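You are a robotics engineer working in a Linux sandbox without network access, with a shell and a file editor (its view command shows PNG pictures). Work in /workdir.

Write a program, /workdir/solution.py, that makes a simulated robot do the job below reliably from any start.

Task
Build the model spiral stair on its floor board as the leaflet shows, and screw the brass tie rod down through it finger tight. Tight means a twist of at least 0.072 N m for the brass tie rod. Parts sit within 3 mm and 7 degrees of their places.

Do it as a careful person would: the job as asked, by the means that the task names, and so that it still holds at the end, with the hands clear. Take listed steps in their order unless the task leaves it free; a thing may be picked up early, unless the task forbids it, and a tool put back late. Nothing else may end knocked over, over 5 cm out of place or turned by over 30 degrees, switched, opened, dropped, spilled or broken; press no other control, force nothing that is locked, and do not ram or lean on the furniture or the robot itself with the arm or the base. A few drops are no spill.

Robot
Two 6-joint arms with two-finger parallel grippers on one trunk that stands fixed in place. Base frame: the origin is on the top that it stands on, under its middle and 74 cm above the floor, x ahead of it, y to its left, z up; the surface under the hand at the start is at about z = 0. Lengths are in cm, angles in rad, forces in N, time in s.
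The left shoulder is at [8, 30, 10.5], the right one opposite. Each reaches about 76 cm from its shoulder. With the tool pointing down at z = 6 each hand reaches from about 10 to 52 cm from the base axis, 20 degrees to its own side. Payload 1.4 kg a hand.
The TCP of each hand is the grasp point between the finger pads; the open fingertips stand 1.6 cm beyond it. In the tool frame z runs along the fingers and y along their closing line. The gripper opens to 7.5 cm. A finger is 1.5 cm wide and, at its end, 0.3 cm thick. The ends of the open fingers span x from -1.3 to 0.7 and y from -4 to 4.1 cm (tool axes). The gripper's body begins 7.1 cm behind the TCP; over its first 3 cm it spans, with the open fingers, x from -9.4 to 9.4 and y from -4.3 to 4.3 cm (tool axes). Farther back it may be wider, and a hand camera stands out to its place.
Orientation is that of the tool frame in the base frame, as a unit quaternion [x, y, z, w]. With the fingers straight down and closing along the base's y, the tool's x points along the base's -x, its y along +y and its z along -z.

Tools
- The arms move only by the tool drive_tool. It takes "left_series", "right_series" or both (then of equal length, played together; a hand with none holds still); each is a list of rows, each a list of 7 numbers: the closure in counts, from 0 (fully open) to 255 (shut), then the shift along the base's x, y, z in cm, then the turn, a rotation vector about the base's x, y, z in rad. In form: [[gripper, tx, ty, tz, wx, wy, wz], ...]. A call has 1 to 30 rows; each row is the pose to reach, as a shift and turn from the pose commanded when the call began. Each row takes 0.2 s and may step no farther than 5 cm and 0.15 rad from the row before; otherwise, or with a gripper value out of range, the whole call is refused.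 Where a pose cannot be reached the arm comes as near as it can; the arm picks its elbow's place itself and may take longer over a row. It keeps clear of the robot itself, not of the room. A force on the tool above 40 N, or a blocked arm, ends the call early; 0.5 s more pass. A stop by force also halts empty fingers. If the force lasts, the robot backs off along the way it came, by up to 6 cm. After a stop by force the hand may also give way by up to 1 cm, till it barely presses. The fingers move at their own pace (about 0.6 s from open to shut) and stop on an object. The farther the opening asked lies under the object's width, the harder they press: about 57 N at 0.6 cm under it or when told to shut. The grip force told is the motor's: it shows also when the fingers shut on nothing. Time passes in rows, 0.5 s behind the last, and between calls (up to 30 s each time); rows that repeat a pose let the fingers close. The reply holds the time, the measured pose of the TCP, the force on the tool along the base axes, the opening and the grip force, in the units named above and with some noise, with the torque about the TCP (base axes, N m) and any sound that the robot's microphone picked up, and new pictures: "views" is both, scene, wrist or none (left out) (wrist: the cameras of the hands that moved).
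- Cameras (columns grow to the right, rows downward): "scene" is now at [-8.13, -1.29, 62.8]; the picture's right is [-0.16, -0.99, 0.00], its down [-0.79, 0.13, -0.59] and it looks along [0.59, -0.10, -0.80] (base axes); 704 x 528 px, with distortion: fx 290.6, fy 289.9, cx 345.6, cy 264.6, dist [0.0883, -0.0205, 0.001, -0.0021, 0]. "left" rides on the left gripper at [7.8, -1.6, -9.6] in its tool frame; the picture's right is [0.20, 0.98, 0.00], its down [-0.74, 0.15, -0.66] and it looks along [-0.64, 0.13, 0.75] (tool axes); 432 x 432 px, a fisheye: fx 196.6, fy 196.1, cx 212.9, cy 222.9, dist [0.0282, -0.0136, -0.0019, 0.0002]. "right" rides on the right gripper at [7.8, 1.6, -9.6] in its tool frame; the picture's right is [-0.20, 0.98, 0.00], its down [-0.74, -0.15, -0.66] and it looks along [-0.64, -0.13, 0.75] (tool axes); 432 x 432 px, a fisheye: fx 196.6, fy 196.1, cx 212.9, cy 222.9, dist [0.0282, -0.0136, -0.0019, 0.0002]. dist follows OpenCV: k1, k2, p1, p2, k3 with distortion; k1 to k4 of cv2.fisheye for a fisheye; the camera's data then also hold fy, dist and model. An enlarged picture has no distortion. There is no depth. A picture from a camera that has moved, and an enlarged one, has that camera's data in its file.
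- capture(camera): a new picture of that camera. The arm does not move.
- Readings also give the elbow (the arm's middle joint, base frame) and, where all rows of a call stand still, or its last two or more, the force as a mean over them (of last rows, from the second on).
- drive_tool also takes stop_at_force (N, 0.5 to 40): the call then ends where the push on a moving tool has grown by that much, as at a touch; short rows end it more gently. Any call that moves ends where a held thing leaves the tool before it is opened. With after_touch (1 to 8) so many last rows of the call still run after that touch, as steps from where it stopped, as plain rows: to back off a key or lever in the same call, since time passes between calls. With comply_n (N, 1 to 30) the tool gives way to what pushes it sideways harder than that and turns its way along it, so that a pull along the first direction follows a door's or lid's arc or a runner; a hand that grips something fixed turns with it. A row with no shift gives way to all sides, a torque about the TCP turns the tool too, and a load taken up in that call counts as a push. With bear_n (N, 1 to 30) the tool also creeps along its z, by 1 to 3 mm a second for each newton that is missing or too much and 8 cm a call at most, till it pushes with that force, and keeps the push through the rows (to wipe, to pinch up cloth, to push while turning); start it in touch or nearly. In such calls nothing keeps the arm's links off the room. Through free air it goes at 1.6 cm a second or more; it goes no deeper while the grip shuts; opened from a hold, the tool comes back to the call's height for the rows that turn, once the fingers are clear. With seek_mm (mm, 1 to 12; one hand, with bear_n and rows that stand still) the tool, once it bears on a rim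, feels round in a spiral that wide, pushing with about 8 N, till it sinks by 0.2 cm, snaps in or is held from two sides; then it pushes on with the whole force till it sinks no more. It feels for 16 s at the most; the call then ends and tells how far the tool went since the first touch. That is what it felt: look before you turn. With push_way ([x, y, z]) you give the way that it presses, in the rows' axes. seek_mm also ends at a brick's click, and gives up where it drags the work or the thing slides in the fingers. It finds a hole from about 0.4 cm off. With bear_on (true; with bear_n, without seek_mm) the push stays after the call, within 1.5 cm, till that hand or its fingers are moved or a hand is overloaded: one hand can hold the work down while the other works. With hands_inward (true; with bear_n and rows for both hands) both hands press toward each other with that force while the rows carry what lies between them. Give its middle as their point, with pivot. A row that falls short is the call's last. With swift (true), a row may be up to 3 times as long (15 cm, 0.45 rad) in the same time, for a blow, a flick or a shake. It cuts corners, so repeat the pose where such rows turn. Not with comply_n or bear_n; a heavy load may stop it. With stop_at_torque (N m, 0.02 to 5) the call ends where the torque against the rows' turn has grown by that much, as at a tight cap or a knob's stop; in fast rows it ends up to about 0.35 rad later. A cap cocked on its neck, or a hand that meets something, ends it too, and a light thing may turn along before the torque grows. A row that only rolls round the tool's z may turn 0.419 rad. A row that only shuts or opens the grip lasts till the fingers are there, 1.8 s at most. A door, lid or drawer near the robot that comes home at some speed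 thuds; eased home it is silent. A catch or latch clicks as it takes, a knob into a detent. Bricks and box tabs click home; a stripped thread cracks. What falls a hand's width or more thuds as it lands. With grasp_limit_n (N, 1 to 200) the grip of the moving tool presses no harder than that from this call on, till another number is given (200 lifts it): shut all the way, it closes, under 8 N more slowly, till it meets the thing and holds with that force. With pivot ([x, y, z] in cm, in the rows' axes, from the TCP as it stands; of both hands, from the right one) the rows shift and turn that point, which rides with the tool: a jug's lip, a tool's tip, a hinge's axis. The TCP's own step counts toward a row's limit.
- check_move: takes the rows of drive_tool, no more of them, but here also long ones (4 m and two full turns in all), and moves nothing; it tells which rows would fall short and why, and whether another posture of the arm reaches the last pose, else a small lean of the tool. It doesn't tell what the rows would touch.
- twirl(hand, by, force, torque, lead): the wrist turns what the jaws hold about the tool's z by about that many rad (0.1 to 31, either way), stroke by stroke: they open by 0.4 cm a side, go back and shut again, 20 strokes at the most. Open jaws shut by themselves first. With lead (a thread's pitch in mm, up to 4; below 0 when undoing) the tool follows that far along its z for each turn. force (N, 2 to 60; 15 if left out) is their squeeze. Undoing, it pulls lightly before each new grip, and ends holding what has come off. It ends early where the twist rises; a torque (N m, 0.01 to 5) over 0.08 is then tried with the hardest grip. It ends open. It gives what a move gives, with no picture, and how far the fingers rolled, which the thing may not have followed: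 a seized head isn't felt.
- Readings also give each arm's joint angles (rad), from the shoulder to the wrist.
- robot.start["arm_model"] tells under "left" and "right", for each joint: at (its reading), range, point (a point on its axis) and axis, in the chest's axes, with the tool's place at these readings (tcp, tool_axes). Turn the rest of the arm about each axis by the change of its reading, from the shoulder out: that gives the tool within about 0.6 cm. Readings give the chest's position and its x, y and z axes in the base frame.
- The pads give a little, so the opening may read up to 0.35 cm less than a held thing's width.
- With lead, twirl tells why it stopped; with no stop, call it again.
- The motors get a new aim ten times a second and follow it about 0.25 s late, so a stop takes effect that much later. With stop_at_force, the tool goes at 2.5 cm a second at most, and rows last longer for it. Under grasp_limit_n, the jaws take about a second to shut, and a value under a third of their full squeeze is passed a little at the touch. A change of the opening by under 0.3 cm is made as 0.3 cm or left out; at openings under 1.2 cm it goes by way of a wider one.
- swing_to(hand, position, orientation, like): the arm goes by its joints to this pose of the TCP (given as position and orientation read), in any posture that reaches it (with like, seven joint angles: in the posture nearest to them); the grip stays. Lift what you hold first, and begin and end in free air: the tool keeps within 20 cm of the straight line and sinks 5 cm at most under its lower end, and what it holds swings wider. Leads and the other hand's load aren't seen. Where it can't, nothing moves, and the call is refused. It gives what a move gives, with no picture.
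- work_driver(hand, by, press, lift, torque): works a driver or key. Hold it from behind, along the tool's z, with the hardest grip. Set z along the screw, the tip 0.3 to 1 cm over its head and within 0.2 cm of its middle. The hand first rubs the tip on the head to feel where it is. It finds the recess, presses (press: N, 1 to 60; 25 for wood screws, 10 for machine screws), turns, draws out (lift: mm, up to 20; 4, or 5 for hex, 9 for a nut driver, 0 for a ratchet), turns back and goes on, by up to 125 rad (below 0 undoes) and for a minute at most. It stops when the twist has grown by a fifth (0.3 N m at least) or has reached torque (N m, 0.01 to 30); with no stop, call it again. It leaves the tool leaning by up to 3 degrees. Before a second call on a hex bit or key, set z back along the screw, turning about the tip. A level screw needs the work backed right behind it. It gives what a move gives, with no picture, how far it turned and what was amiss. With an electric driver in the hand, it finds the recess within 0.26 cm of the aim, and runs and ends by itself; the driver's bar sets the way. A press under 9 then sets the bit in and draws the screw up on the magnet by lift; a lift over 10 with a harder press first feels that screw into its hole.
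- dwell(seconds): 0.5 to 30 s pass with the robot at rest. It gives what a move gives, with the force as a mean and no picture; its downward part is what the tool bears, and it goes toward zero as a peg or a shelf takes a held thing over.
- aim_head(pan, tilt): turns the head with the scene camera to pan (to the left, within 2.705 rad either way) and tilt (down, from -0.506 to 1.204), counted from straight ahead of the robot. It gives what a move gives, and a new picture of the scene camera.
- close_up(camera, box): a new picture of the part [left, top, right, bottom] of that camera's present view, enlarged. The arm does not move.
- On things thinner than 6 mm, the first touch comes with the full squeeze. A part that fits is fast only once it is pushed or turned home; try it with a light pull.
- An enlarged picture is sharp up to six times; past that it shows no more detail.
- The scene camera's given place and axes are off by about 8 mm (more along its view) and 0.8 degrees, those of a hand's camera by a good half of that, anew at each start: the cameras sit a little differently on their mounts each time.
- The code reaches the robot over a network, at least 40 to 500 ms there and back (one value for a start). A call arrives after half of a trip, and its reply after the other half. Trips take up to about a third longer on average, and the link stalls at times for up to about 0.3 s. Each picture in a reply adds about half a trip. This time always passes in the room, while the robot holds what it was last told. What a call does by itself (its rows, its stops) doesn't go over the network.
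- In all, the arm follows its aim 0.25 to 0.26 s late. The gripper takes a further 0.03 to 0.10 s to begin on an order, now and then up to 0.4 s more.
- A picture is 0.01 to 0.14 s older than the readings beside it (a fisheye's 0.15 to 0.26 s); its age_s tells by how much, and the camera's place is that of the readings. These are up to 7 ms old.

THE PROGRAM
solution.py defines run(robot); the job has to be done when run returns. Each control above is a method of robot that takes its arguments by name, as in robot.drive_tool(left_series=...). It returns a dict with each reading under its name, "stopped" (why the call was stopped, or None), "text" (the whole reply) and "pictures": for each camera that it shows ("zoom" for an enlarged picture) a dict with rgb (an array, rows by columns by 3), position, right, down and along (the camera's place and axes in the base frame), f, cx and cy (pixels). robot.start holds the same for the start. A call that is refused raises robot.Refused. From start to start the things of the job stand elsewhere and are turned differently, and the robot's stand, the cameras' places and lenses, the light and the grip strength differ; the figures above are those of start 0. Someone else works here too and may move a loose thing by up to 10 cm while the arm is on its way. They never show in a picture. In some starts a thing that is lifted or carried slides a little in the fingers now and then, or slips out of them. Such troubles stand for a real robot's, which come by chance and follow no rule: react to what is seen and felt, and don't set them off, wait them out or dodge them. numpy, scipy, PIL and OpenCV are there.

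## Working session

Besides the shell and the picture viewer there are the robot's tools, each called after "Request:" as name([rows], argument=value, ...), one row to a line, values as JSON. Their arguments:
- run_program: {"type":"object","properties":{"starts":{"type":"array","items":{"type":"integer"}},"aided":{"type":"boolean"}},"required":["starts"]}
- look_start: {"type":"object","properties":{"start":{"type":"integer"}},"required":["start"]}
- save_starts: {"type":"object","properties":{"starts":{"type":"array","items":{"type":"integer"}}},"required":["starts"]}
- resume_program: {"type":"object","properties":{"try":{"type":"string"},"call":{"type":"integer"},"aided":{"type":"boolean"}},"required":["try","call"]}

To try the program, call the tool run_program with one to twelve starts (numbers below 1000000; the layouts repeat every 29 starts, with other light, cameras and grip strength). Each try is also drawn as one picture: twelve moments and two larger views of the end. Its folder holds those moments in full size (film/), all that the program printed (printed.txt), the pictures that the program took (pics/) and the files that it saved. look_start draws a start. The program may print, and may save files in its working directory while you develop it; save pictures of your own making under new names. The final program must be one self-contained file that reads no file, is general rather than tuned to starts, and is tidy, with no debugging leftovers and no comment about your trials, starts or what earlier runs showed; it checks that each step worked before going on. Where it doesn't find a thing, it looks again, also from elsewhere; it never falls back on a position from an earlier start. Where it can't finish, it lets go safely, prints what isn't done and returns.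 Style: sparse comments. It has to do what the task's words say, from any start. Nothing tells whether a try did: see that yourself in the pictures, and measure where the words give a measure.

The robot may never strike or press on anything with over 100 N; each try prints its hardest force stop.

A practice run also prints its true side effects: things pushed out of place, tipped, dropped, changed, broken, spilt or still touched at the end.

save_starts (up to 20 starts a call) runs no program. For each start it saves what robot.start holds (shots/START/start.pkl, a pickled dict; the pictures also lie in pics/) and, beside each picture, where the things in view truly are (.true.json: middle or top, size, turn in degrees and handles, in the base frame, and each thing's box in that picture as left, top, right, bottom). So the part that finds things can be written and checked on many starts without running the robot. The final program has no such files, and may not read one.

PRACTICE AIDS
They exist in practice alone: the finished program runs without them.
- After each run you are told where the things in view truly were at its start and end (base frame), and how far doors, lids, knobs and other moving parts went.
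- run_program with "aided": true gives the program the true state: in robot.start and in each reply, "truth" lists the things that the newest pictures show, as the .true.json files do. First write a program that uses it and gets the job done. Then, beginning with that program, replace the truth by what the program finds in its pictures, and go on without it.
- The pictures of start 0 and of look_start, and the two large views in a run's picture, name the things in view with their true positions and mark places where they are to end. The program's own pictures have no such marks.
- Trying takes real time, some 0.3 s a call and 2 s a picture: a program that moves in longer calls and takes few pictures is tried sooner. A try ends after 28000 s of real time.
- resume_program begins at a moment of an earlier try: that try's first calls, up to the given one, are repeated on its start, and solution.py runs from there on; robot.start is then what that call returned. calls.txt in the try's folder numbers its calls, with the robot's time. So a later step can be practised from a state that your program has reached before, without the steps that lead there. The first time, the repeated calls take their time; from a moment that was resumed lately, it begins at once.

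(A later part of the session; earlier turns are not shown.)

```bash
cd /workdir && cat src/e_plan.py src/f_3stack.py
```

```text
# ---------------------------------------------------------------- keeping clear

@functools.lru_cache(None)
def hand_shape(side, gap):
    """Six-sided blocks that hold the fingers, the gripper and its camera: their planes and their corners."""
    g, cam = gap / 2, 1.7 if side == 'right' else -1.7
    fingers = np.vstack([block([-0.7, 0.45], [-g - 0.25, g + 0.25], [1.6]), block([-6.5, 0.45], [-g - 2.4, g + 2.4], [-4.8])])
    pieces = [fingers, block([-8.5, 0.7], [-g - 2.5, g + 2.5], [-7, -4.6]), block([-9.4, 0.9], [-4.5, 4.5], [-10.1, -6.3]),
              block([-9, -1], [-4, 4], [-17, -10]), block([-1, 7], [cam / 2 - 1.3, cam / 2 + 1.3], [-14.5, -10]),
              block([6.4, 10], [cam - 1.7, cam + 1.7], [-12, -8.4])]
    solids = [Solid(points, HAND) for points in pieces]
    return np.vstack([s.normals for s in solids]), np.hstack([s.offsets for s in solids]), np.vstack(pieces)


def hand_distance(points, shape):
    outside = np.maximum(points @ shape[0].T - shape[1], 0)
    return np.sqrt(np.square(outside).reshape(len(points), len(shape[1]) // 6, 6).sum(2).min(1))


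def strung(a, b, radius):
    n = int(np.linalg.norm(np.subtract(b, a)) / (0.6 * radius)) + 2
    return np.c_[np.linspace(a, b, n), np.full(n, radius)]


class Room:
    """Obstacles as balls, over the table and in front of the leaning leaflets."""
    CLUTTER, RAILS, LEAFLET_SLOPE = 2.5, 6.5, 0.5

    def __init__(self, balls, body, back, bases):
        self.balls, self.body, self.back, self.bases = balls, body, back, bases

    def clearance(self, arm, qs, gap, load=None, low=False):
        """Least distance at each row of joint angles. With low, fingers and load may go down to the table,
        and it is left to the robot to judge a close pass of its own body."""
        T, joints = arm.links(np.atleast_2d(qs))
        R, p = T[:, :3, :3], T[:, :3, 3]
        shape = hand_shape(arm.side, round(gap, 1))
        corners = shape[2] if load is None else np.vstack([load[:, :3], shape[2]])
        span = np.linalg.norm(corners - [0, 0, -6], axis=1).max() + 4
        along = np.linspace(0, 1, 6)[:, None, None]
        upper, fore, neck = (joints[:, k] + along * (joints[:, k + 1] - joints[:, k]) for k in range(3))
        fore = np.vstack([fore, neck]).reshape(-1, 3)

        def distance(balls):
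            least = np.full(len(T), 4.0)
            i, j = np.nonzero(cdist(p - 6 * R[:, :, 2], balls[:, :3]) - balls[:, 3] < span)
            local = np.einsum('nk,nkl->nl', balls[j, :3] - p[i], R[i])
            apart = hand_distance(local, shape)
            if load is not None and len(local):
                apart = np.minimum(apart, cdist(local, load[:, :3]).min(1) - load[0, 3])
            np.minimum.at(least, i, apart - balls[j, 3])
            tall = balls[balls[:, 2] + balls[:, 3] > fore[:, 2].min() - 10]
            return np.minimum(least, (cdist(fore, tall[:, :3]) - tall[:, 3]).min(1, initial=9).reshape(12, -1).min(0) - 4.2)

        # The robot keeps its hand cameras wide of the arms' bases.
        lens = np.linspace([9.8, 2, -11.1], [10.5, 2, -5], 3) * [1, -np.sign(arm.chain.base[1]), 1] @ R.transpose(0, 2, 1) + p[:, None]
        lens[..., 2] = np.maximum(lens[..., 2] - 8.6, 0)
        lens = (np.linalg.norm(lens[:, None] - self.bases[:, None], axis=3) - [7.4, 5.9, 4.4]).min((1, 2))
        upper = hand_distance(np.einsum('snk,nkl->snl', upper - p, R).reshape(-1, 3), shape).reshape(6, -1).min(0) - 4.0
        own = np.min([distance(self.body), lens, upper], 0)
        outer = corners @ R.transpose(0, 2, 1) + p[:, None]
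        return np.min([distance(self.balls), np.maximum(own, 0.35 + 0.13 * own) if low else own,
                       outer[:, -32 if low else 0:, 2].min(1) - (self.CLUTTER if low else self.RAILS),
                       (self.back + self.LEAFLET_SLOPE * outer[..., 2] - outer[..., 0]).min(1)], 0)

    def route(self, arm, goal, gap, load=None):
        """Corners of a free path through joint space, or None."""
        start = arm.joints
        rng = np.random.default_rng(1)
        ends = np.array([start, goal])
        at_ends = self.clearance(arm, ends, gap, load)

        def apart(A, B):
            return (cdist(arm.chain.fk(A)[:, :3, 3], arm.chain.fk(B)[:, :3, 3]) + 12 * cdist(A, B, 'chebyshev'))

        def free(qs, margin):
            need = np.minimum(margin, (at_ends - 0.3 + 0.12 * apart(qs, ends)).min(1))
            return self.clearance(arm, qs, gap, load) >= need

        for margin, count in ((2.5, 0), (2.5, 250), (2.0, 600), (1.2, 900)):
            share = np.clip(rng.uniform(-0.5, 1.5, (count, 1)), 0, 1)
            T = arm.chain.fk(start + share * (goal - start))
            spread = rng.choice([3, 6, 12], count)[:, None]
            T[:, :3, 3] += np.c_[rng.normal(size=(count, 2)) * spread, rng.uniform(0, 14, count)]
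            out = rz(np.arctan2(T[:, 1, 3] - arm.chain.base[1], T[:, 0, 3] - arm.chain.base[0]))
            T[:, :3, :3] = (out @ about(1, -rng.uniform(0, 0.5, count)) @ rz(rng.normal(size=count) * 0.3)
                            @ out.transpose(0, 2, 1) @ T[:, :3, :3])
            vias = arm.chain.ik(T)
            vias = vias[arm.chain.spare(vias) > 0.06]
            nodes = np.vstack([ends, vias[free(vias, margin + 0.3)][:200] if len(vias) else vias])
            cost = apart(nodes, nodes) + 8
            checked = set()
            for _ in range(350):
                lengths, before = dijkstra(cost, indices=1, return_predecessors=True)
                if np.isinf(lengths[0]):
                    break
                way = [0]
                while way[-1] != 1:
                    way.append(before[way[-1]])
                for a, b in zip(way, way[1:]):
                    if (a, b) not in checked:
                        if not free(np.linspace(nodes[a], nodes[b], 2 + int(cost[a, b] / 2)), margin).all():
                            cost[a, b] = cost[b, a] = np.inf
                            break
                        checked.add((a, b))
                else:
                    return nodes[way[1:]]
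        return None


# ---------------------------------------------------------------- grasps

class Grasps:
    """All ways to take a part: tool poses in the part's frame, each with a cost of its own.
    Those by the handrail serve only to move it to a better place."""

    def __init__(self, kind):
        tilts = np.linspace(-0.42, 0.7, 9)
        yaw, tilt = (a.ravel() for a in np.meshgrid(np.radians(np.arange(0, 360, 12)), tilts))
        middle, half = np.mean(kind.fan), np.ptp(kind.fan) / 2
        over_plate = np.abs(np.abs(wrap(yaw - middle)) - np.pi / 2) < half + 0.55
        height = np.where(over_plate, 0.6, 0.35) + np.maximum(0, -0.29 * np.cos(tilt) - 1.29 * np.sin(tilt))
        corner = np.c_[-0.4 * np.cos(yaw), -0.4 * np.sin(yaw), height]
        T = np.array([pose(R, c - R @ [0.4, 0, 1.6]) for R, c in zip(tool_axes(yaw, tilt), corner)])
        railing = kind.balls[kind.balls[:, 2] > 0.8]
        railing = railing[np.hypot(railing[:, 0], railing[:, 1]) > 4, :3]
        room = np.array([min(hand_distance(apply(inv(raised(t, h)), railing), hand_shape(side, OPEN)).min()
                             for h in (0, 1.5, 3) for side in ('left', 'right')) for t in T])
        hidden = np.clip(np.abs(wrap(yaw + np.pi - middle + 0.25)) - 1.7, 0, 2)
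        cost = 3 * np.abs(tilt - 0.42) + 6 * np.clip(0.27 - tilt, 0, 1) + 0.6 * over_plate + 0.9 * hidden + 1 / np.clip(room, 0.1, 2.5)

        side, lean = (a.ravel() for a in np.meshgrid([-np.pi / 2, np.pi / 2], np.linspace(-1, 1, 9) * (0.64 if kind is TREAD else 0.3)))
        rail = [pose(R, polar(6, *kind.post) - R @ [-0.4, 0, 0.5]) for R in tool_axes(kind.post[0] + side, lean)]
        self.poses, self.cost = np.vstack([T[room > 0.7], rail]), np.r_[cost[room > 0.7], 5 + 2 * np.abs(lean)]


def by_rail(grasps):
    return np.hypot(grasps[..., 0, 3], grasps[..., 1, 3]) > 4


def hover(grasps):
    """How far the hand goes straight down to a part, and up with it."""
    return np.where(by_rail(grasps), 4.0, 8.0)


GRASPS = {kind: Grasps(kind) for kind in (TREAD, LANDING)}


def effort(arm, room, stages, grasps, heights=0):
    """How awkward each grasp is while its part goes through these poses; infinite where it can't be done."""
    tools = np.array(stages)[:, None] @ grasps
    tools[..., 2, 3] += heights
    qs = arm.solve(tools)
    spare = arm.chain.spare(qs).min(0)
    clear = np.zeros(len(grasps))
    ok = spare > 0.07
    for q in arm.barred:
        ok &= np.abs(qs - q).max(2).min(0) > 0.07
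    if ok.any():
        clear[ok] = room.clearance(arm, qs[:, ok].reshape(-1, 6), OPEN, low=True).reshape(len(stages), -1).min(0)
    reach = np.linalg.norm(stages[0][:2, 3] - arm.chain.base[:2])
    cost = 0.25 / np.clip(spare, 0.01, 0.4) + 2 / np.clip(clear, 0.01, 3) + (max(reach - 34, 0) / 9) ** 2
    return np.where(ok & (clear > 0.2), cost, np.inf)


def lift_effort(arm, room, T, grasps):
    return effort(arm, room, [T] * 3, grasps, np.outer([0, 0.4, 1], hover(grasps)))
# ---------------------------------------------------------------- stacking

HOPELESS = 30.0


def approach(level):
    """A part's last poses over its seat, kept off the rail of the tread below."""
    return [pose(None, [0, 1.5, max(3.0, 9.5 - seat(level)[2, 3])]), pose(None, [0, 0.5, 1.9]), np.eye(4)]


class Stacker(Mover):
    def lifting(self, kind, T, things):
        """The effort of lifting a part from T, for each arm and grasp."""
        return np.array([lift_effort(arm, self.world.room(arm, things), T, GRASPS[kind].poses) for arm in self.arms])

    def seating(self, level):
        world, grasps = self.world, GRASPS[kind_at(level)]
        stages = [world.board.T @ seat(level) @ T for T in approach(level)[::-1]]
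        costs = []
        for arm in self.arms:
            room = world.room(arm, world.fixed(level))
            local = apply(inv(stages[0]), room.balls[:, :3])
            room.balls = room.balls[(local[:, 2] + room.balls[:, 3] > 0) & (np.linalg.norm(local, axis=1) > 2)]
            costs.append(np.where(by_rail(grasps.poses), np.inf, grasps.cost + effort(arm, room, stages, grasps.poses)))
        return np.array(costs)

    def choose(self):
        """The next move as arm, part, grasp and the place on the table to take it to (None: to its seat)."""
        world = self.world
        level, parts = len(world.stack), world.parts
        levels = range(level, TREADS + 1)
        seats = {k: self.seating(k) for k in levels}
        now = [self.lifting(p.kind, p.T, world.things(p)) + 3 * p.failures for p in parts]
        later = [{k: self.lifting(p.kind, p.T, world.fixed(k)) for k in (3, 6, 9) if k > level} for p in parts]
        cost = np.full((len(parts), len(levels)), 1e4)
        for (i, p), k in itertools.product(enumerate(parts), levels):
            if p.kind is kind_at(k):
                lift = now[i] if k == level else later[i][3 * math.ceil(k / 3)]
                cost[i, k - level] = min((lift + seats[k]).min(), HOPELESS * (1 + np.isinf(lift).all() * (1 + (k == level))))
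        cost[:, 0] -= 200
        order = {level + k: i for i, k in zip(*linear_sum_assignment(cost))}
        DBG.say('plan', [(int(k), int(i), round(float(cost[i, k - level] + 200 * (k == level)), 1)) for k, i in sorted(order.items())])  #D
        for k, i in order.items():
            if cost[i, k - level] == 2 * HOPELESS and np.isfinite(now[i]).any():
                move = self.restage(parts[i], now[i], seats[k])
                if move:
                    return move
        i = order.get(level)
        if i is None or parts[i].kind is not kind_at(level):
            raise Halted(f'no {kind_at(level).name} is to be seen')
        total = now[i] + seats[level]
        if total.min() < HOPELESS:
            a, g = np.unravel_index(total.argmin(), total.shape)
            return self.arms[a], parts[i], GRASPS[parts[i].kind].poses[g], None
        move = self.restage(parts[i], now[i], seats[level])
        if move is None:
            for arm in self.arms:
                arm.barred.clear()
            raise Halted(f'the {parts[i].kind.name} is out of reach')
        return move

    def restage(self, part, lift, seating):
        """A move to a bare place on the table from which the part can be seated."""
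        world, kind = self.world, part.kind
        for arm in self.arms:
            self.park(arm)
        view = world.scene()
        bare = (np.ptp(view.rgb, axis=2) < 28) & (view.rgb.mean(2) > 110)
        others = [t for t in world.parts if t is not part] + world.fixed(TREADS)
        taken = np.vstack([t.balls for t in others])[:, :2]
        foot = kind.balls[kind.balls[:, 2] < 1, :3]
        foot = np.vstack([ring(2.5, 0, 8), 1.3 * foot, foot])
        best, spots = (np.inf, None), 0
        for x, y, turn in self.rng.uniform([10, -42, -np.pi], [world.back - 4, 42, np.pi], (3000, 3)):
            T = pose(rz(turn), [x, y, 0])
            points = apply(T, foot)
            own = cdist(points[:, :2], part.balls[:, :2]).min(1) < 1.5
            if cdist(points[:, :2], taken).min() < 2 or not (own | (view.sample(view.project(points), bare * 1.0) > 0.9)).all():
                continue
            there = self.lifting(kind, T, others)
            first = lift + there + GRASPS[kind].cost
            cost = 0.5 * first.min() + min((there + seating).min(), 2 * HOPELESS + 0.2 * np.linalg.norm(T[:2, 3] - [26, 0]))
            if cost < best[0]:
                a, g = np.unravel_index(first.argmin(), first.shape)
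                best = cost, (self.arms[a], part, GRASPS[kind].poses[g], T)
            spots += 1
            if spots > 150 and best[0] < HOPELESS or spots > 500:
                break
        DBG.say('restage', kind.name, show(part.T), best[0], best[1] and show(best[1][3]), spots)  #D
        return best[1]

    def pick(self, arm, part, grasp):
        """Lifts a part, unless it is no longer as it was planned for."""
        world, kind, planned, height = self.world, part.kind, part.T, hover(grasp)
        self.acquaint(arm)
        self.move(arm, raised(part.T, height) @ grasp, part.T @ grasp)
        if part not in world.glance(arm, part.T[:2, 3], target=part):
            world.parts.remove(part)
            raise Halted(f'a {kind.name} is gone')
        if part.kind is not kind or np.linalg.norm(between(planned, part.T) * [1, 1, 1, 8, 8, 8]) > 2:
            return
        if np.isinf(lift_effort(arm, world.room(arm, world.things(part)), part.T, grasp[None])[0]):
            return
        arm.check(arm.solve(raised(part.T, -0.2)[None] @ grasp))
        arm.line(raised(part.T, 2.5) @ grasp)
        L = inv(arm.tool) @ part.T
        views = [arm.look(), arm.look(apply(L, HUB_BOX), 1.6)]
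        others = [arm.body()] + [(t.kind.solids, inv(arm.tool) @ t.T) for t in world.things(part) if t.distance(part) < 22]
        L, share = self.track(kind, L, views, others, 0.6)
        DBG.say('near', between(arm.tool @ L, part.T) * U, share)  #D
        DBG.draw('near', views, [(kind.solids, L)], others)  #D
        if share < 0.6 or np.linalg.norm(between(arm.tool @ L, part.T)[:3]) > 1.2:
            part.failures += 1
            arm.line(raised(arm.tool, height - 2.5))
            return
        arm.anchor(L, part.T)
        arm.line(raised(part.T, 0.2) @ grasp, 0.7)
        if np.abs(arm.settle(part.T @ grasp, near=(0.1, 0.1, 0.08), angle=0.03) * [1, 1, 1.5, 4, 4, 4]).max() > 0.35:
            arm.barred.append(arm.solve(part.T @ grasp))
            arm.line(raised(arm.tool, height))
            return
        L = inv(arm.tool) @ part.T
        arm.grip(0)
        DBG.say('gripped', arm.gap, arm.read('gripper_force'), between(grasp, inv(L)) * U)  #D
        if abs(arm.gap - (0.2 if by_rail(grasp) else 1.95)) > 0.45:
            part.failures += 1
            raise Halted('the grasp missed')
        world.parts.remove(part)
        L[1, 3] = inv(grasp)[1, 3]
        world.held = Hold(arm, part, L)
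        arm.line(raised(arm.tool, height))
        self.in_hand()

    def track(self, kind, L, views, others, reach):
        """Fits a part near a pose in the tool's frame; if that fits badly, from poses slid along the fingers, too."""
        best = L, 0.0
        for attempt in range(14):
            T = L
            if attempt:
                turn = rot([0, self.rng.normal() * 0.012 * attempt, 0])
                T = pose(turn, self.rng.normal(size=3) * [1, 0.2, 1] * 0.035 * attempt) @ L
            if attempt or reach > 0.3:
                T = fit(kind.solids, T, views[:1], others, max(reach, 0.6))[0]
            T, share, _ = fit(kind.solids, T, views, others, 0.2)
            if share > best[1] + 0.06:
                best = T, share
            if best[1] > 0.78 - 0.015 * attempt:
                break
        return best

    def in_hand(self):
        hold = self.world.held
        arm, kind, L = hold.arm, hold.kind, hold.L
        views = [arm.look(), arm.look(apply(L, HUB_BOX), 1.4)]
        T, share = self.track(kind, L, views, [arm.body()], 0.4)
        DBG.say('in hand', between(L, T) * U, share, arm.gap)  #D
        DBG.draw('held', views, [(kind.solids, T)], [arm.body()])  #D
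        DBG.keep('held', views, L=T, gap=arm.gap)  #D
        if share < 0.55 or hold.lost:
            raise Halted(f'the {kind.name} is not in the fingers as it should be')
        hold.L = T
        return T

    def local_seat(self, B, views, others):
        """The next seat, from the topmost part rather than from the board as a whole."""
        world, level = self.world, len(self.world.stack)
        if level == 0:
            foot = fit(BOARD.solids[-4:], B, views, others + [(BOARD.solids[:-4], B)], 0.15, sigma=[0.05] * 3 + [1e-4] * 3)[0]
            return foot @ seat(0)
        below = [(BOARD.solids, B)] + [(TREAD.solids, B @ T) for T in world.stack[:-1]]
        top = inv(B) @ fit(TREAD.solids, B @ world.stack[-1], views, others + below, 0.15, sigma=(0.1, 0.1, 0.1, 0.003, 0.003, 0.05))[0]
        twist = wrap(heading(top) - heading(seat(level - 1)))
        world.stack[-1] = seat(level - 1) @ pose(rz(twist))
        DBG.say('   top', show(inv(seat(level - 1)) @ top) * [10, 10, 10, 1, 1, 1])  #D
        return B @ pose(None, top[:3, 3] - seat(level - 1)[:3, 3]) @ seat(level) @ pose(rz(twist - np.clip(twist, -0.02, 0.02)))

    def sight(self, arm, kind, L, reach=0.25):
        """The held part and its seat, both in the tool's frame."""
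        world, level = self.world, len(self.world.stack)
        stair = world.stair_model()
        B = inv(arm.tool) @ world.board.T
        below = apply(B @ seat(level), block([-1.2, 1.2], [-1.2, 1.2], [-1.3, 0]))
        views = [arm.look(), arm.look(np.vstack([apply(L, HUB_BOX), below]))]
        L, held = self.track(kind, L, views, [arm.body(), (stair, B)], 0.25)
        others = [arm.body(), (kind.solids, L)]
        B, share = self.fit_stair(arm, views, others, reach)
        S = self.local_seat(B, views, others)
        DBG.say('sight: part in seat', show(inv(S) @ L) * [10, 10, 10, 1, 1, 1], held, share, 'innov', between(arm.tool @ B, world.board.T) * U, 'F', arm.read('contact_force'))  #D
        DBG.draw('sight', views, [(kind.solids, L), (stair, B)], [arm.body()])  #D
        DBG.keep('sight', views, L=L, B=B, gap=arm.gap, stack=list(world.stack))  #D
        if min(held, share) < 0.5:
            raise Halted(f'the {kind.name} or its seat is not to be seen')
        arm.anchor(B, world.board.T)
        if world.held:
            world.held.L = L
        return L, S

    def poise(self, L, target, aside):
        """Brings the held part to where lowering it leads onto the spigot, or that far aside of it."""
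        arm, kind = self.world.held.arm, self.world.held.kind
        for _ in range(5):
            poised = nudge(raised(target, SPIGOT - 0.05), np.r_[aside, 0, 0, 0] - 0.35 * arm.dip(L)[1])
            if np.linalg.norm(between(arm.tool @ L, poised)[:3]) > 0.6:
                arm.line(raised(poised, 0.1) @ inv(L), 1.2)
            arm.settle(poised, L, (0.05, 0.05, 0.13))
            L, S = self.sight(arm, kind, L)
            target = arm.tool @ S
            miss = between(target, arm.tool @ L)
            miss += arm.dip(L)[1] * (miss[2] - SPIGOT + 0.05) - np.r_[aside, 0, 0, 0]
            if np.linalg.norm(miss[:2]) < 0.08 and np.abs(miss[3:]).max() < 0.035:
                break
        return L, target, np.linalg.norm(miss[:2]) < 0.2 and np.abs(miss[3:]).max() < 0.06

    def descend(self, L, target):
        """Lowers the held part while it stays on its line, pressing harder where friction holds it up."""
        arm = self.world.held.arm
        miss, press = between(target, arm.tool @ L), 0.0
        for _ in range(6):
            arm.lower(L, min(miss[2], 0.6) + press)
            before, miss = miss, between(target, arm.tool @ L)
            if miss[2] < 0.1 or np.linalg.norm(miss[:2]) > 0.3:
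                break
            if before[2] - miss[2] < 0.04:
                if press > 0.9 or miss[2] > SPIGOT:
                    break
                press += 0.5
        if press:
            arm.send([arm.joints])

    def mate(self, L, target):
        """Works the held part down onto the spigot."""
        arm, kind = self.world.held.arm, self.world.held.kind
        # The camera judges depth less well than width, so further tries go along its line of sight.
        along = unit(arm.tool[:3, :3] @ (L[:3, 3] - arm.camera.eye) * [1, 1, 0])
        for shift in (0, -0.07, 0.07, 0, -0.14, 0.14):
            L, target, ready = self.poise(L, target, shift * along)
            if not ready:
                continue
            self.descend(L, target)
            L, S = self.sight(arm, kind, L)
            target, height = arm.tool @ S, (inv(S) @ L)[2, 3]
            if height < 0.22:
                return L
            arm.lower(L, height - SPIGOT - 0.3)
        raise Halted(f'the {kind.name} will not go onto its seat')

    def release(self, arm, kind, L):
        """Lets go of a part on its seat; gives its pose and the seat's, and whether it sits."""
        arm.grip(OPEN)
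        self.world.held = None
        for _ in range(2):
            L, S = self.sight(arm, kind, L)
            miss = between(np.eye(4), inv(S) @ L)
            if miss[2] < 0.2 and np.linalg.norm(miss[:3]) < 0.45 and np.abs(miss[3:5]).max() < 0.05 and abs(miss[5]) < 0.1:
                return L, S, True
            self.link.call('dwell', seconds=1.5)
        return L, S, False

    def place(self):
        world, level, hold = self.world, len(self.world.stack), self.world.held
        arm, kind, L = hold.arm, hold.kind, hold.L
        over, beside, _ = approach(level)
        self.move(arm, world.board.T @ seat(level) @ over @ inv(L))
        L, S = self.sight(arm, kind, L, 1.0)
        target = arm.tool @ S
        arm.line(target @ beside @ inv(L), 1.2)
        for _ in range(3):
            L, S, sits = self.release(arm, kind, self.mate(L, target))
            if sits:
                break
            target = arm.tool @ S
            arm.grip(0)
            if not 1.5 < arm.gap < 2.4:
                raise Halted(f'the {kind.name} does not sit')
            world.held = hold
            arm.lower(L, -SPIGOT - 0.2)
            L, S = self.sight(arm, kind, L)
        else:
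            raise Halted(f'the {kind.name} does not sit')
        twist = wrap(heading(inv(seat(level)) @ inv(world.board.T) @ arm.tool @ L))
        world.stack.append(seat(level) @ pose(rz(twist)))
        DBG.say('SEATED', level, np.degrees(twist))  #D
        self.back_off(arm, 1.0)

    def set_down(self, T):
        world = self.world
        arm, part, height = world.held.arm, world.held.thing, hover(inv(world.held.L))
        self.move(arm, raised(T, height) @ inv(world.held.L), T @ inv(world.held.L))
        with contextlib.suppress(Halted):
            self.in_hand()
        L = world.held.L
        arm.line(raised(T, 1.0) @ inv(L))
        arm.line(raised(T, -0.2) @ inv(L), 0.4)
        arm.grip(OPEN)
        world.held = None
        part.T = T
        world.parts.append(part)
        arm.line(raised(arm.tool, height))
        if part not in world.glance(arm, T[:2, 3], target=part):
            raise Halted(f'the {part.kind.name} does not stand where it was put')

    def step(self):
        arm, part, grasp, spot = self.choose()
        DBG.say('CHOSE', arm.side, part.kind.name, show(part.T), 'grasp yaw', np.degrees(math.atan2(-grasp[1, 0], -grasp[0, 0])), 'tilt', math.acos(-grasp[2, 2]), spot is not None and show(spot))  #D
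        self.pick(arm, part, grasp)
        if self.world.held and spot is not None:
            self.set_down(spot)
```

```bash
cd /workdir && cat src/f_4rod.py src/f_5screw.py
```

```text
# ---------------------------------------------------------------- the tie rod

YAWS = np.radians(np.arange(-180, 180, 10))
KNOB_BOX = block([-1.2, 1.2], [-1.2, 1.2], [ROD_SHAFT - 1.2, ROD_SHAFT + 2.4])
MOUTH_BOX = block([-1, 1], [-1, 1], [TOP, TOP + 1.5])
OVER = TOP + 1.6


def knob_grasp(yaw, tilt):
    """The tool's pose in the rod's frame with the knob between the finger pads."""
    R = tool_axes(yaw, tilt)
    return pose(R, (ROD_SHAFT + 0.8) * UP - R @ [-0.25, 0, 0.8])


class Threader(Stacker):
    def round_column(self, arm):
        """The room, but for the rod and the column that it goes into."""
        world = self.world
        room = world.room(arm, world.things(world.rod))
        room.balls = room.balls[np.linalg.norm(room.balls[:, :2] - world.board.T[:2, 3], axis=1) > 1.5]
        return room

    def threading(self, arm, grasps):
        """The effort of lowering the rod through the column with the best of these grasps, and its first and last yaw."""
        world, room = self.world, self.round_column(arm)
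        axis = world.board.T[:3, 3]
        cost = np.array([effort(arm, room, [pose(None, axis + h * UP)], grasps) for h in np.linspace(OVER, ROD_REST + 0.3, 9)])
        sightline = axis - world.whole.eye
        in_the_way = np.clip(0.9 - np.abs(wrap(YAWS - math.atan2(sightline[1], sightline[0]))), 0, 1)
        plans = []
        for i, j in itertools.product(np.flatnonzero(np.isfinite(cost[0])), np.flatnonzero(np.isfinite(cost[-1]))):
            way = cost[np.arange(9), np.round(np.interp(np.arange(9), [1, 6], [i, j])).astype(int)]
            plans.append((way.max() + way.mean() + 15 * in_the_way[i] + 0.1 * abs(i - j), tuple(YAWS[[i, j]])))
        return min(plans, default=(np.inf, None))

    def plan_rod(self):
        """The arm and the grasp with which to take the rod."""
        world, plans = self.world, []
        foot = pose(None, world.rod.T[:3, 3])
        for arm, tilt in itertools.product(self.arms, (0.9, 1.0, 1.1, 1.2)):
            grasps = np.array([knob_grasp(yaw, tilt) for yaw in YAWS])
            room = world.room(arm, world.things(world.rod))
            take = np.maximum(effort(arm, room, [raised(foot, h) for h in (0, 3, 7)], grasps),
                              effort(arm, room, [foot], grasps @ pose(None, -5 * UP)))
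            plans.append((take.min() + self.threading(arm, grasps)[0] + 10 * tilt, arm, grasps[take.argmin()]))
        cost, arm, grasp = min(plans, key=lambda p: p[0])
        DBG.say('rod plan', cost, arm.side, 'tilt', math.acos(-grasp[2, 2]), 'yaw', np.degrees(math.atan2(grasp[1, 2], grasp[0, 2])))  #D
        if np.isinf(cost):
            raise Halted('the tie rod is out of reach')
        return arm, grasp

    def rod_views(self, arm, L):
        return [arm.look(), arm.look(apply(L, KNOB_BOX))]

    def take_rod(self):
        """Draws the rod out of its stand, unless that has been moved."""
        world = self.world
        if world.rod is None:
            raise Halted('the tie rod is not to be seen')
        arm, grasp = self.plan_rod()
        self.acquaint(arm)
        self.move(arm, pose(None, world.rod.T[:3, 3]) @ grasp @ pose(None, -5 * UP))
        view, tool = arm.look(), arm.tool
        rack = self.seek(arm, view, [arm.body()], RACK, world.stand.T)
        moved = np.linalg.norm(between(tool @ rack, world.stand.T)[:2]) > 2.5
        world.stand.T = upright(tool @ rack) if moved else pose(rz(heading(tool @ rack)), world.stand.T[:3, 3])
        world.rod.T = pose(None, world.stand.T[:3, 3] + ROD_FOOT * UP)
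        DBG.say('rack', between(tool @ rack, world.stand.T) * U)  #D
        DBG.draw('rack', [view], [(RACK.solids, rack)], [arm.body()])  #D
        arm.anchor(rack, world.stand.T)
        if moved:
            return
        L = inv(arm.tool) @ world.rod.T
        others = [arm.body(), (STAND.solids, rack)]
        views = self.rod_views(arm, L)
        L, share, _ = fit_rod(L, views, others, 0.6)
        DBG.say('rod', between(arm.tool @ L, world.rod.T) * U, share)  #D
        DBG.draw('rod', views, [(ROD.solids, L)], others)  #D
        if share < 0.4:
            raise Halted('the tie rod is not to be seen in its stand')
        rod = arm.tool @ L
        rod[:3, :3] = onto(UP, rod[:3, 2])
        arm.line(rod @ grasp, 1.2)
        arm.settle(rod @ grasp, near=(0.07, 0.07, 0.08), angle=0.02)
        L = inv(arm.tool) @ rod
        arm.grip(0, 20)
        DBG.say('gripped rod', arm.gap, arm.read('gripper_force'))  #D
        if not 1.1 < arm.gap < 1.9:
            raise Halted('the grasp missed the knob')
        world.held, world.rod = Hold(arm, world.rod, L), None
        arm.line(raised(arm.tool, 7), 0.8)

    def rod_in_hand(self):
        """The held rod's pose in the tool's frame, with its heading that of the hand."""
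        hold = self.world.held
        arm = hold.arm
        views = self.rod_views(arm, hold.L) + [arm.look(apply(hold.L, block([-1, 1], [-1, 1], [-1, 1.5])))]
        L, share, _ = fit_rod(hold.L, views, [arm.body()], 0.6)
        DBG.say('rod held', between(hold.L, L) * U, share, arm.gap)  #D
        DBG.draw('rodheld', views, [(ROD.solids, L)], [arm.body()])  #D
        DBG.keep('rodheld', views, L=L, gap=arm.gap)  #D
        if share < 0.55 or hold.lost:
            raise Halted('the tie rod is not in the fingers as it should be')
        hold.L = L @ pose(rz(math.atan2(L[2, 1], L[2, 0])))
        return hold.L

    def mouth(self, B, views, others, reach=0.15):
        """The top of the loose column, with the board's axes, near the board's pose B."""
        stair, n = self.world.stair_model(), len(LANDING.solids)
        rest = stair[:-n] + stair[2 - n:], B
        top = fit(LANDING.solids[:2], B @ self.world.stack[-1], views, others + [rest], reach, sigma=[reach / 3] * 3 + [1e-4] * 3)[0]
        return pose(B[:3, :3], apply(top, RISE * UP))

    def sight_rod(self, arm, L, reach=0.5, correct=True):
        """The held rod and the column's mouth, both in the tool's frame."""
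        world = self.world
        stair, B = world.stair_model(), inv(arm.tool) @ world.board.T
        views = self.rod_views(arm, L)
        B = fit(stair, B, views[:1], [arm.body(), (ROD.solids, L)], reach)[0]
        views.append(arm.look(apply(B, MOUTH_BOX), 1.0))
        L, held, _ = fit_rod(L, views, [arm.body(), (stair, B)], 0.3)
        others = [arm.body(), (ROD.solids, L)]
        B, share, _ = fit(stair, B, views, others, 0.25)
        M = self.mouth(B, views, others)
        DBG.say('sight rod', show(inv(M) @ L), 'mouth', (inv(B) @ M)[:3, 3], 'knob', apply(L, [0, 0, ROD_SHAFT + 0.55]), held, share, 'innov', between(arm.tool @ M, raised(world.board.T, TOP)) * U, 'F', arm.read('contact_force'))  #D
        DBG.draw('sightrod', views, [(ROD.solids, L), (stair, B)], [arm.body()])  #D
        DBG.keep('sightrod', views, L=L, B=B, M=M, gap=arm.gap)  #D
        if min(held, share) < 0.5 or world.held.lost:
            raise Halted('the tie rod or the column is not to be seen')
        if correct:
            arm.anchor(B, world.board.T)
        return L, M

    def second_sight(self, arm, L, M, top):
        """The held rod, turned about its knob to where both cameras agree that the tip is; None if they don't."""
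        rod, seen = inv(M) @ L, self.world.watch(top)
        if seen is None:
            return None
        view, top = seen
        B, hiding = top @ inv(self.world.stack[-1]), self.world.arm_bodies()[:-1]
        N = self.mouth(B, [view], hiding + [(ROD.solids, raised(B, TOP) @ rod)])
        tip, eye = rod[:3, 3], apply(inv(N), view.eye)
        others, fits = hiding + [(self.world.stair_model(), B)], []
        for aside in np.outer([0, -0.3, 0.3, -0.6, 0.6], unit(np.cross(UP, eye))):
            fits.append(fit_rod(N @ pose(None, aside) @ rod, [view], others, 0.5, sigma=(1, 1, 1, 0.02, 0.02, 0.02)))
            if fits[-1][1] > 0.85:
                break
        far, share, _ = max(fits, key=lambda f: f[2])
        other = (inv(N) @ far)[:3, 3]
        ray, across = unit(other - eye), unit(np.cross(UP, apply(inv(M), arm.camera.eye)))
        hidden = np.isfinite(cast(hiding, view.eye, unit(N[:3, 3] - view.eye)[None])[0][0])
        DBG.say('   second sight', other, share, hidden, len(fits))  #D
        DBG.draw('far', [view], [(ROD.solids, far)], hiding)  #D
        DBG.keep('far', [view], T=far, N=N, guess=N @ rod)  #D
        if share < 0.6 or hidden or np.linalg.norm(np.cross(ray, other - tip)) > 1.0:
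            return None
        hand = np.outer(across, across) / 0.05 ** 2 + np.diag(1 / np.square([0.5, 0.5, 0.12]))
        scene = (np.eye(3) - np.outer(ray, ray)) / 0.04 ** 2
        tip = np.linalg.solve(hand + scene, hand @ tip + scene @ other)
        return M @ pose(onto(rod[:3, 2], apply(rod, ROD_SHAFT * UP) - tip) @ rod[:3, :3], tip)

    def enter(self, yaw, top):
        """Pecks at the column's mouth till the tip is in it."""
        hold = self.world.held
        arm = hold.arm
        for attempt in range(8):
            aside = self.rng.normal(size=3) * [1, 1, 0] * 0.04 * max(attempt - 1, 0)
            for _ in range(7):
                near, M = self.sight_rod(arm, hold.L)
                both = self.second_sight(arm, near, M, top)
                hold.L = L = near if both is None else both
                mouth, drift = (arm.tool @ M)[:3, 3] + aside, arm.dip(L)[1][:3]
                tip = (arm.tool @ L)[:3, 3] - mouth
                miss = np.linalg.norm(tip + tip[2] * drift)
                DBG.say('   tip', tip, 'miss', miss)  #D
                if miss < 0.1 and tip[2] < 0.7:
                    break
                if tip[2] < 0.15:
                    arm.lower(L, tip[2] - 0.5)
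                goal = pose(rz(yaw), mouth - (0.4 if miss < 0.4 else 0.9) * drift)
                arm.settle(goal, L, (0.05, 0.05, 0.13), (0.03, 0.03, 0.2), 4)
            else:
                continue
            for _ in range(3):
                left = (arm.tool @ L)[2, 3] - mouth[2] + 0.6
                if left > 0.15:
                    arm.lower(L, min(left, 0.5))
            now, M = self.sight_rod(arm, L, correct=False)
            depth = -(inv(M) @ now)[2, 3]
            if depth > 0.3:
                return
            arm.lower(L, -0.5 - max(depth, 0))
        raise Halted('the tie rod will not go into the column')

    def thread(self, yaws, rest):
        """Lowers the rod through the loose column, steering so that its top stays where it stood."""
        world, top, steer, stalls = self.world, rest, np.zeros(6), 0
        hold, arm = world.held, world.held.arm
        mouth, to_mouth = raised(pose(None, world.board.T[:3, 3]), TOP), pose(None, RISE * UP)
        aim = (arm.tool @ hold.L)[2, 3]
        for _ in range(25):
            L, along = hold.L, pose(None, (TOP - aim) * UP)
            goal = nudge(mouth, steer) @ pose(rz(np.interp(aim, [ROD_REST + 4.2, TOP - 0.6], yaws[::-1])))
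            arm.line(goal @ inv(L @ along), 0.6)
            arm.settle(goal, L @ along, (0.13, 0.13, 0.5), (0.02, 0.02, 0.2), 3)
            views = self.rod_views(arm, L)
            now, share, _ = fit_rod(L, views, [arm.body(), (world.stair_model(), inv(arm.tool) @ world.board.T)], 0.3)
            slip = apply(inv(L) @ now, ROD_SHAFT * UP) - ROD_SHAFT * UP
            if share > 0.5 and abs(slip[2]) > 0.15:
                hold.L = L @ pose(None, slip[2] * UP)
            height = (arm.tool @ hold.L)[2, 3]
            seen, lean = world.watch(top, 0.8), np.zeros(6)
            if seen:
                top = seen[1]
                lean = between(rest @ to_mouth, top @ to_mouth) * [1, 1, 0, 1, 1, 0]
            DBG.say('thread', aim, height, 'lean', lean * U, 'steer', steer * U, 'slip', slip, share, 'F', arm.read('contact_force'))  #D
            steer -= lean * ([0.7] * 3 + [0.5 * (height < TOP - 3)] * 3)
            stalls += height > aim + 0.8
            if stalls > 3 or hold.lost:
                break
            if np.linalg.norm(lean[:2]) < 0.35:
                if height < ROD_REST + 0.55:
                    return
                aim = max(ROD_REST + 0.2, min(aim, height) - (1.5 if height > TOP - 2 else 2.5))
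        raise Halted('the tie rod sticks in the column')

    def bed(self):
        """Sets the rod's tip down on the thread, since even a short drop can throw the loose column over."""
        arm, L = self.world.held.arm, self.world.held.L
        for depth in (0.3, 0.3, 0.5, 0.7):
            before = (arm.tool @ L)[2, 3]
            arm.lower(L, depth)
            height = (arm.tool @ L)[2, 3]
            DBG.say('bed', before, height, arm.read('contact_force'))  #D
            if height < ROD_REST - 0.3 or before - height < 0.1 * depth and (depth > 0.3 or height < ROD_REST + 0.1):
                break
        arm.send([arm.joints])

    def insert_rod(self):
        world = self.world
        arm, L = world.held.arm, self.rod_in_hand()
        cost, yaws = self.threading(arm, np.array([pose(rz(yaw)) @ inv(L) for yaw in YAWS]))
        DBG.say('threading', cost, yaws and np.degrees(yaws))  #D
        if np.isinf(cost):
            raise Halted('the column is out of reach')
        top = world.board.T @ world.stack[-1]
        self.move(arm, pose(rz(yaws[0]), world.board.T[:3, 3] + (OVER + 0.5) * UP) @ inv(L))
        world.held.L = self.sight_rod(arm, self.rod_in_hand(), 1.5)[0]
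        seen = world.watch(top, 0.8)
        if seen is None:
            raise Halted('the column is not where it was')
        save_state(self, 'over')  #D
        self.enter(yaws[0], seen[1])
        try:
            self.thread(yaws, seen[1])
            self.bed()
        finally:
            arm.grip(2.1, 20)
            arm.grip(OPEN)
            world.held, world.rod = None, Thing(ROD, pose(None, world.board.T[:3, 3] + ROD_REST * UP))
        DBG.say('RELEASED', world.watch(seen[1], 0.8) and DBG.true('brass tie rod'), DBG.true('stair landing'))  #D
        self.draw_back(arm)
# ---------------------------------------------------------------- screwing the rod down

PITCH, TIGHT = 0.07, 0.13


def turning_grasp(yaw, tilt):
    """As knob_grasp, but with the fingertips above the knob's underside, clear of the column."""
    R = tool_axes(yaw, tilt)
    return pose(R, polar(-0.2, yaw, ROD_SHAFT + 0.37) - R @ [0.4, 0, 1.6])


class Crank:
    """One hand's way round the knob."""

    def __init__(self, arm, world, tilt):
        self.arm, self.world, self.tilt = arm, world, tilt

    @property
    def yaw(self):
        return heading(self.arm.tool @ inv(turning_grasp(0, self.tilt)))

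    def grasp(self, yaw):
        return self.world.rod.T @ turning_grasp(yaw, self.tilt)

    def swing(self, goal, press=0.0, stride=0.12, **options):
        yaws = np.linspace(self.yaw, goal, 2 + int(abs(goal - self.yaw) / stride))[1:]
        qs = self.arm.solve(np.array([raised(self.grasp(yaw), -press) for yaw in yaws]))
        if not self.arm.chain.spare(qs).min() > -0.02:
            raise Halted('the knob is out of reach')
        self.arm.follow(qs, **options)

    def stroke(self, goal, press):
        """Turns the gripped knob; tells whether the twist ended that."""
        try:
            self.swing(goal, press, 0.09, stop_at_torque=TIGHT)
        except Halted as stop:
            if 'torque' in str(stop):
                return True
            if 'left the tool' not in str(stop):
                raise
        return False


class Screwer(Threader):
    def plan_turn(self):
        """Arm, tilt and the widest run of yaws, clockwise, through which the hand can turn the knob."""
        plans = []
        stages = [pose(None, self.world.board.T[:3, 3] + (TOP - ROD_SHAFT + h) * UP) for h in (0, 1.0)]
        for arm, tilt in itertools.product(self.arms, (0.3, 0.4, 0.45, 0.5, 0.6, 0.7)):
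            cost = effort(arm, self.round_column(arm), stages, np.array([turning_grasp(yaw, tilt) for yaw in YAWS]))
            for i, j in itertools.combinations(range(len(YAWS)), 2):
                if j - i > 2:
                    plans.append((cost[i:j + 1].max() + 6 * tilt - min(j - i, 10), arm, tilt, YAWS[[j, i]]))
        cost, *plan = min(plans, key=lambda p: p[0])
        DBG.say('turn plan', cost, plan[0].side, plan[1], np.degrees(plan[2]))  #D
        if np.isinf(cost):
            raise Halted('the knob is out of reach')
        return plan

    def sight_knob(self, arm, reach=0.5):
        """Corrects the arm by the knob; gives the gap between the knob and the column."""
        world = self.world
        stair, rod = world.stair_model(), inv(world.board.T) @ world.rod.T
        views = [arm.look()]
        B = self.fit_stair(arm, views, [arm.body(), (ROD.solids, inv(arm.tool) @ world.rod.T)], reach)[0]
        views.append(arm.look(apply(B @ rod, KNOB_BOX), 1.3))
        B, share, _ = fit(stair, B, views, [arm.body(), (ROD.solids, B @ rod)], 0.25)
        B = self.mouth(B, views, [arm.body(), (ROD.solids, B @ rod)], 0.3) @ pose(None, -TOP * UP)
        local, others = [v.moved(inv(B)) for v in views], [(arm.body()[0], inv(B)), (stair, np.eye(4))]
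        rod, own, _ = fit_rod(rod, local, others, reach * 0.6, sigma=(0.02, 0.02, 1, 1e-4, 1e-4, 1e-4))
        knob = apply(rod, ROD_SHAFT * UP)
        DBG.say('sight knob', knob - TOP * UP, 'in hand', apply(B @ rod, [0, 0, ROD_SHAFT + 0.55]), share, own, 'innov', between(arm.tool @ raised(B, 0) @ pose(None, TOP * UP), raised(world.board.T, TOP)) * U)  #D
        DBG.draw('knob', views, [(ROD.solids, B @ rod), (stair, B)], [arm.body()])  #D
        DBG.keep('knob', views, L=B @ rod, B=B, gap=arm.gap)  #D
        if share < 0.45 or own < 0.4:
            raise Halted('the knob is not to be seen')
        arm.anchor(B @ pose(None, knob * [1, 1, 0]), world.board.T)
        return knob[2] - TOP

    def screw(self):
        """Turns the knob in strokes till it lies on the column and twice running stops the hand by its twist."""
        world = self.world
        arm, tilt, (first, last) = self.plan_turn()
        crank, middle = Crank(arm, world, tilt), (first + last) / 2

        def believe(gap):
            world.rod.T = pose(None, world.board.T[:3, 3] + (TOP - ROD_SHAFT + max(gap, 0)) * UP)
            return gap

        self.acquaint(arm)
        self.move(arm, crank.grasp(middle) @ pose(None, -4 * UP))
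        believe(self.sight_knob(arm, 1.5))
        arm.line(crank.grasp(middle), 1.2)
        self.sight_knob(arm)
        for yaw in np.linspace(last, first, 4):
            crank.swing(yaw)
            start = gap = self.sight_knob(arm)
        believe(gap)
        save_state(self, 'crank')  #D
        stops, turned, look = 0, 0.0, False
        while turned < 16 * 2 * np.pi:
            if turned:
                crank.swing(first)
            if look or gap < 0.2 or self.rng.random() < 0.3:
                gap = believe(0.5 * gap + 0.5 * self.sight_knob(arm))
            arm.settle(crank.grasp(first), near=(0.15, 0.15, 0.11), angle=0.035, rounds=3)
            arm.grip(0, 20 if gap > 0.2 else 40)
            press = min(0.1 + 0.01 * turned, 0.3) if gap > start - 0.12 and gap > 0.3 else 0
            stopped = 1.25 < arm.gap < 1.65 and crank.stroke(last, press)
            angle = first - crank.yaw
            DBG.say('STROKE', round(np.degrees(angle)), 'gap', gap, 'grip', arm.gap, arm.read('gripper_force'), 'stopped', stopped, 'M', arm.read('wrist_torque'), DBG.true('brass tie rod'), DBG.true('stair landing')[-1:], DBG.true('stair floor board'))  #D
            arm.grip(2.5, 20)
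            stops = stops + 1 if stopped and (angle < 0.7 or not stops) else 0
            if stops >= 2 and gap < 0.17:
                world.tight = True
                self.draw_back(arm)
                return
            if stops > 4:
                raise Halted('the tie rod binds before it is down')
            gap = believe(gap - PITCH * angle / (2 * np.pi))
            turned, look = turned + max(angle, 1.0), angle < first - last - 0.2
        raise Halted('the tie rod does not come tight')
```

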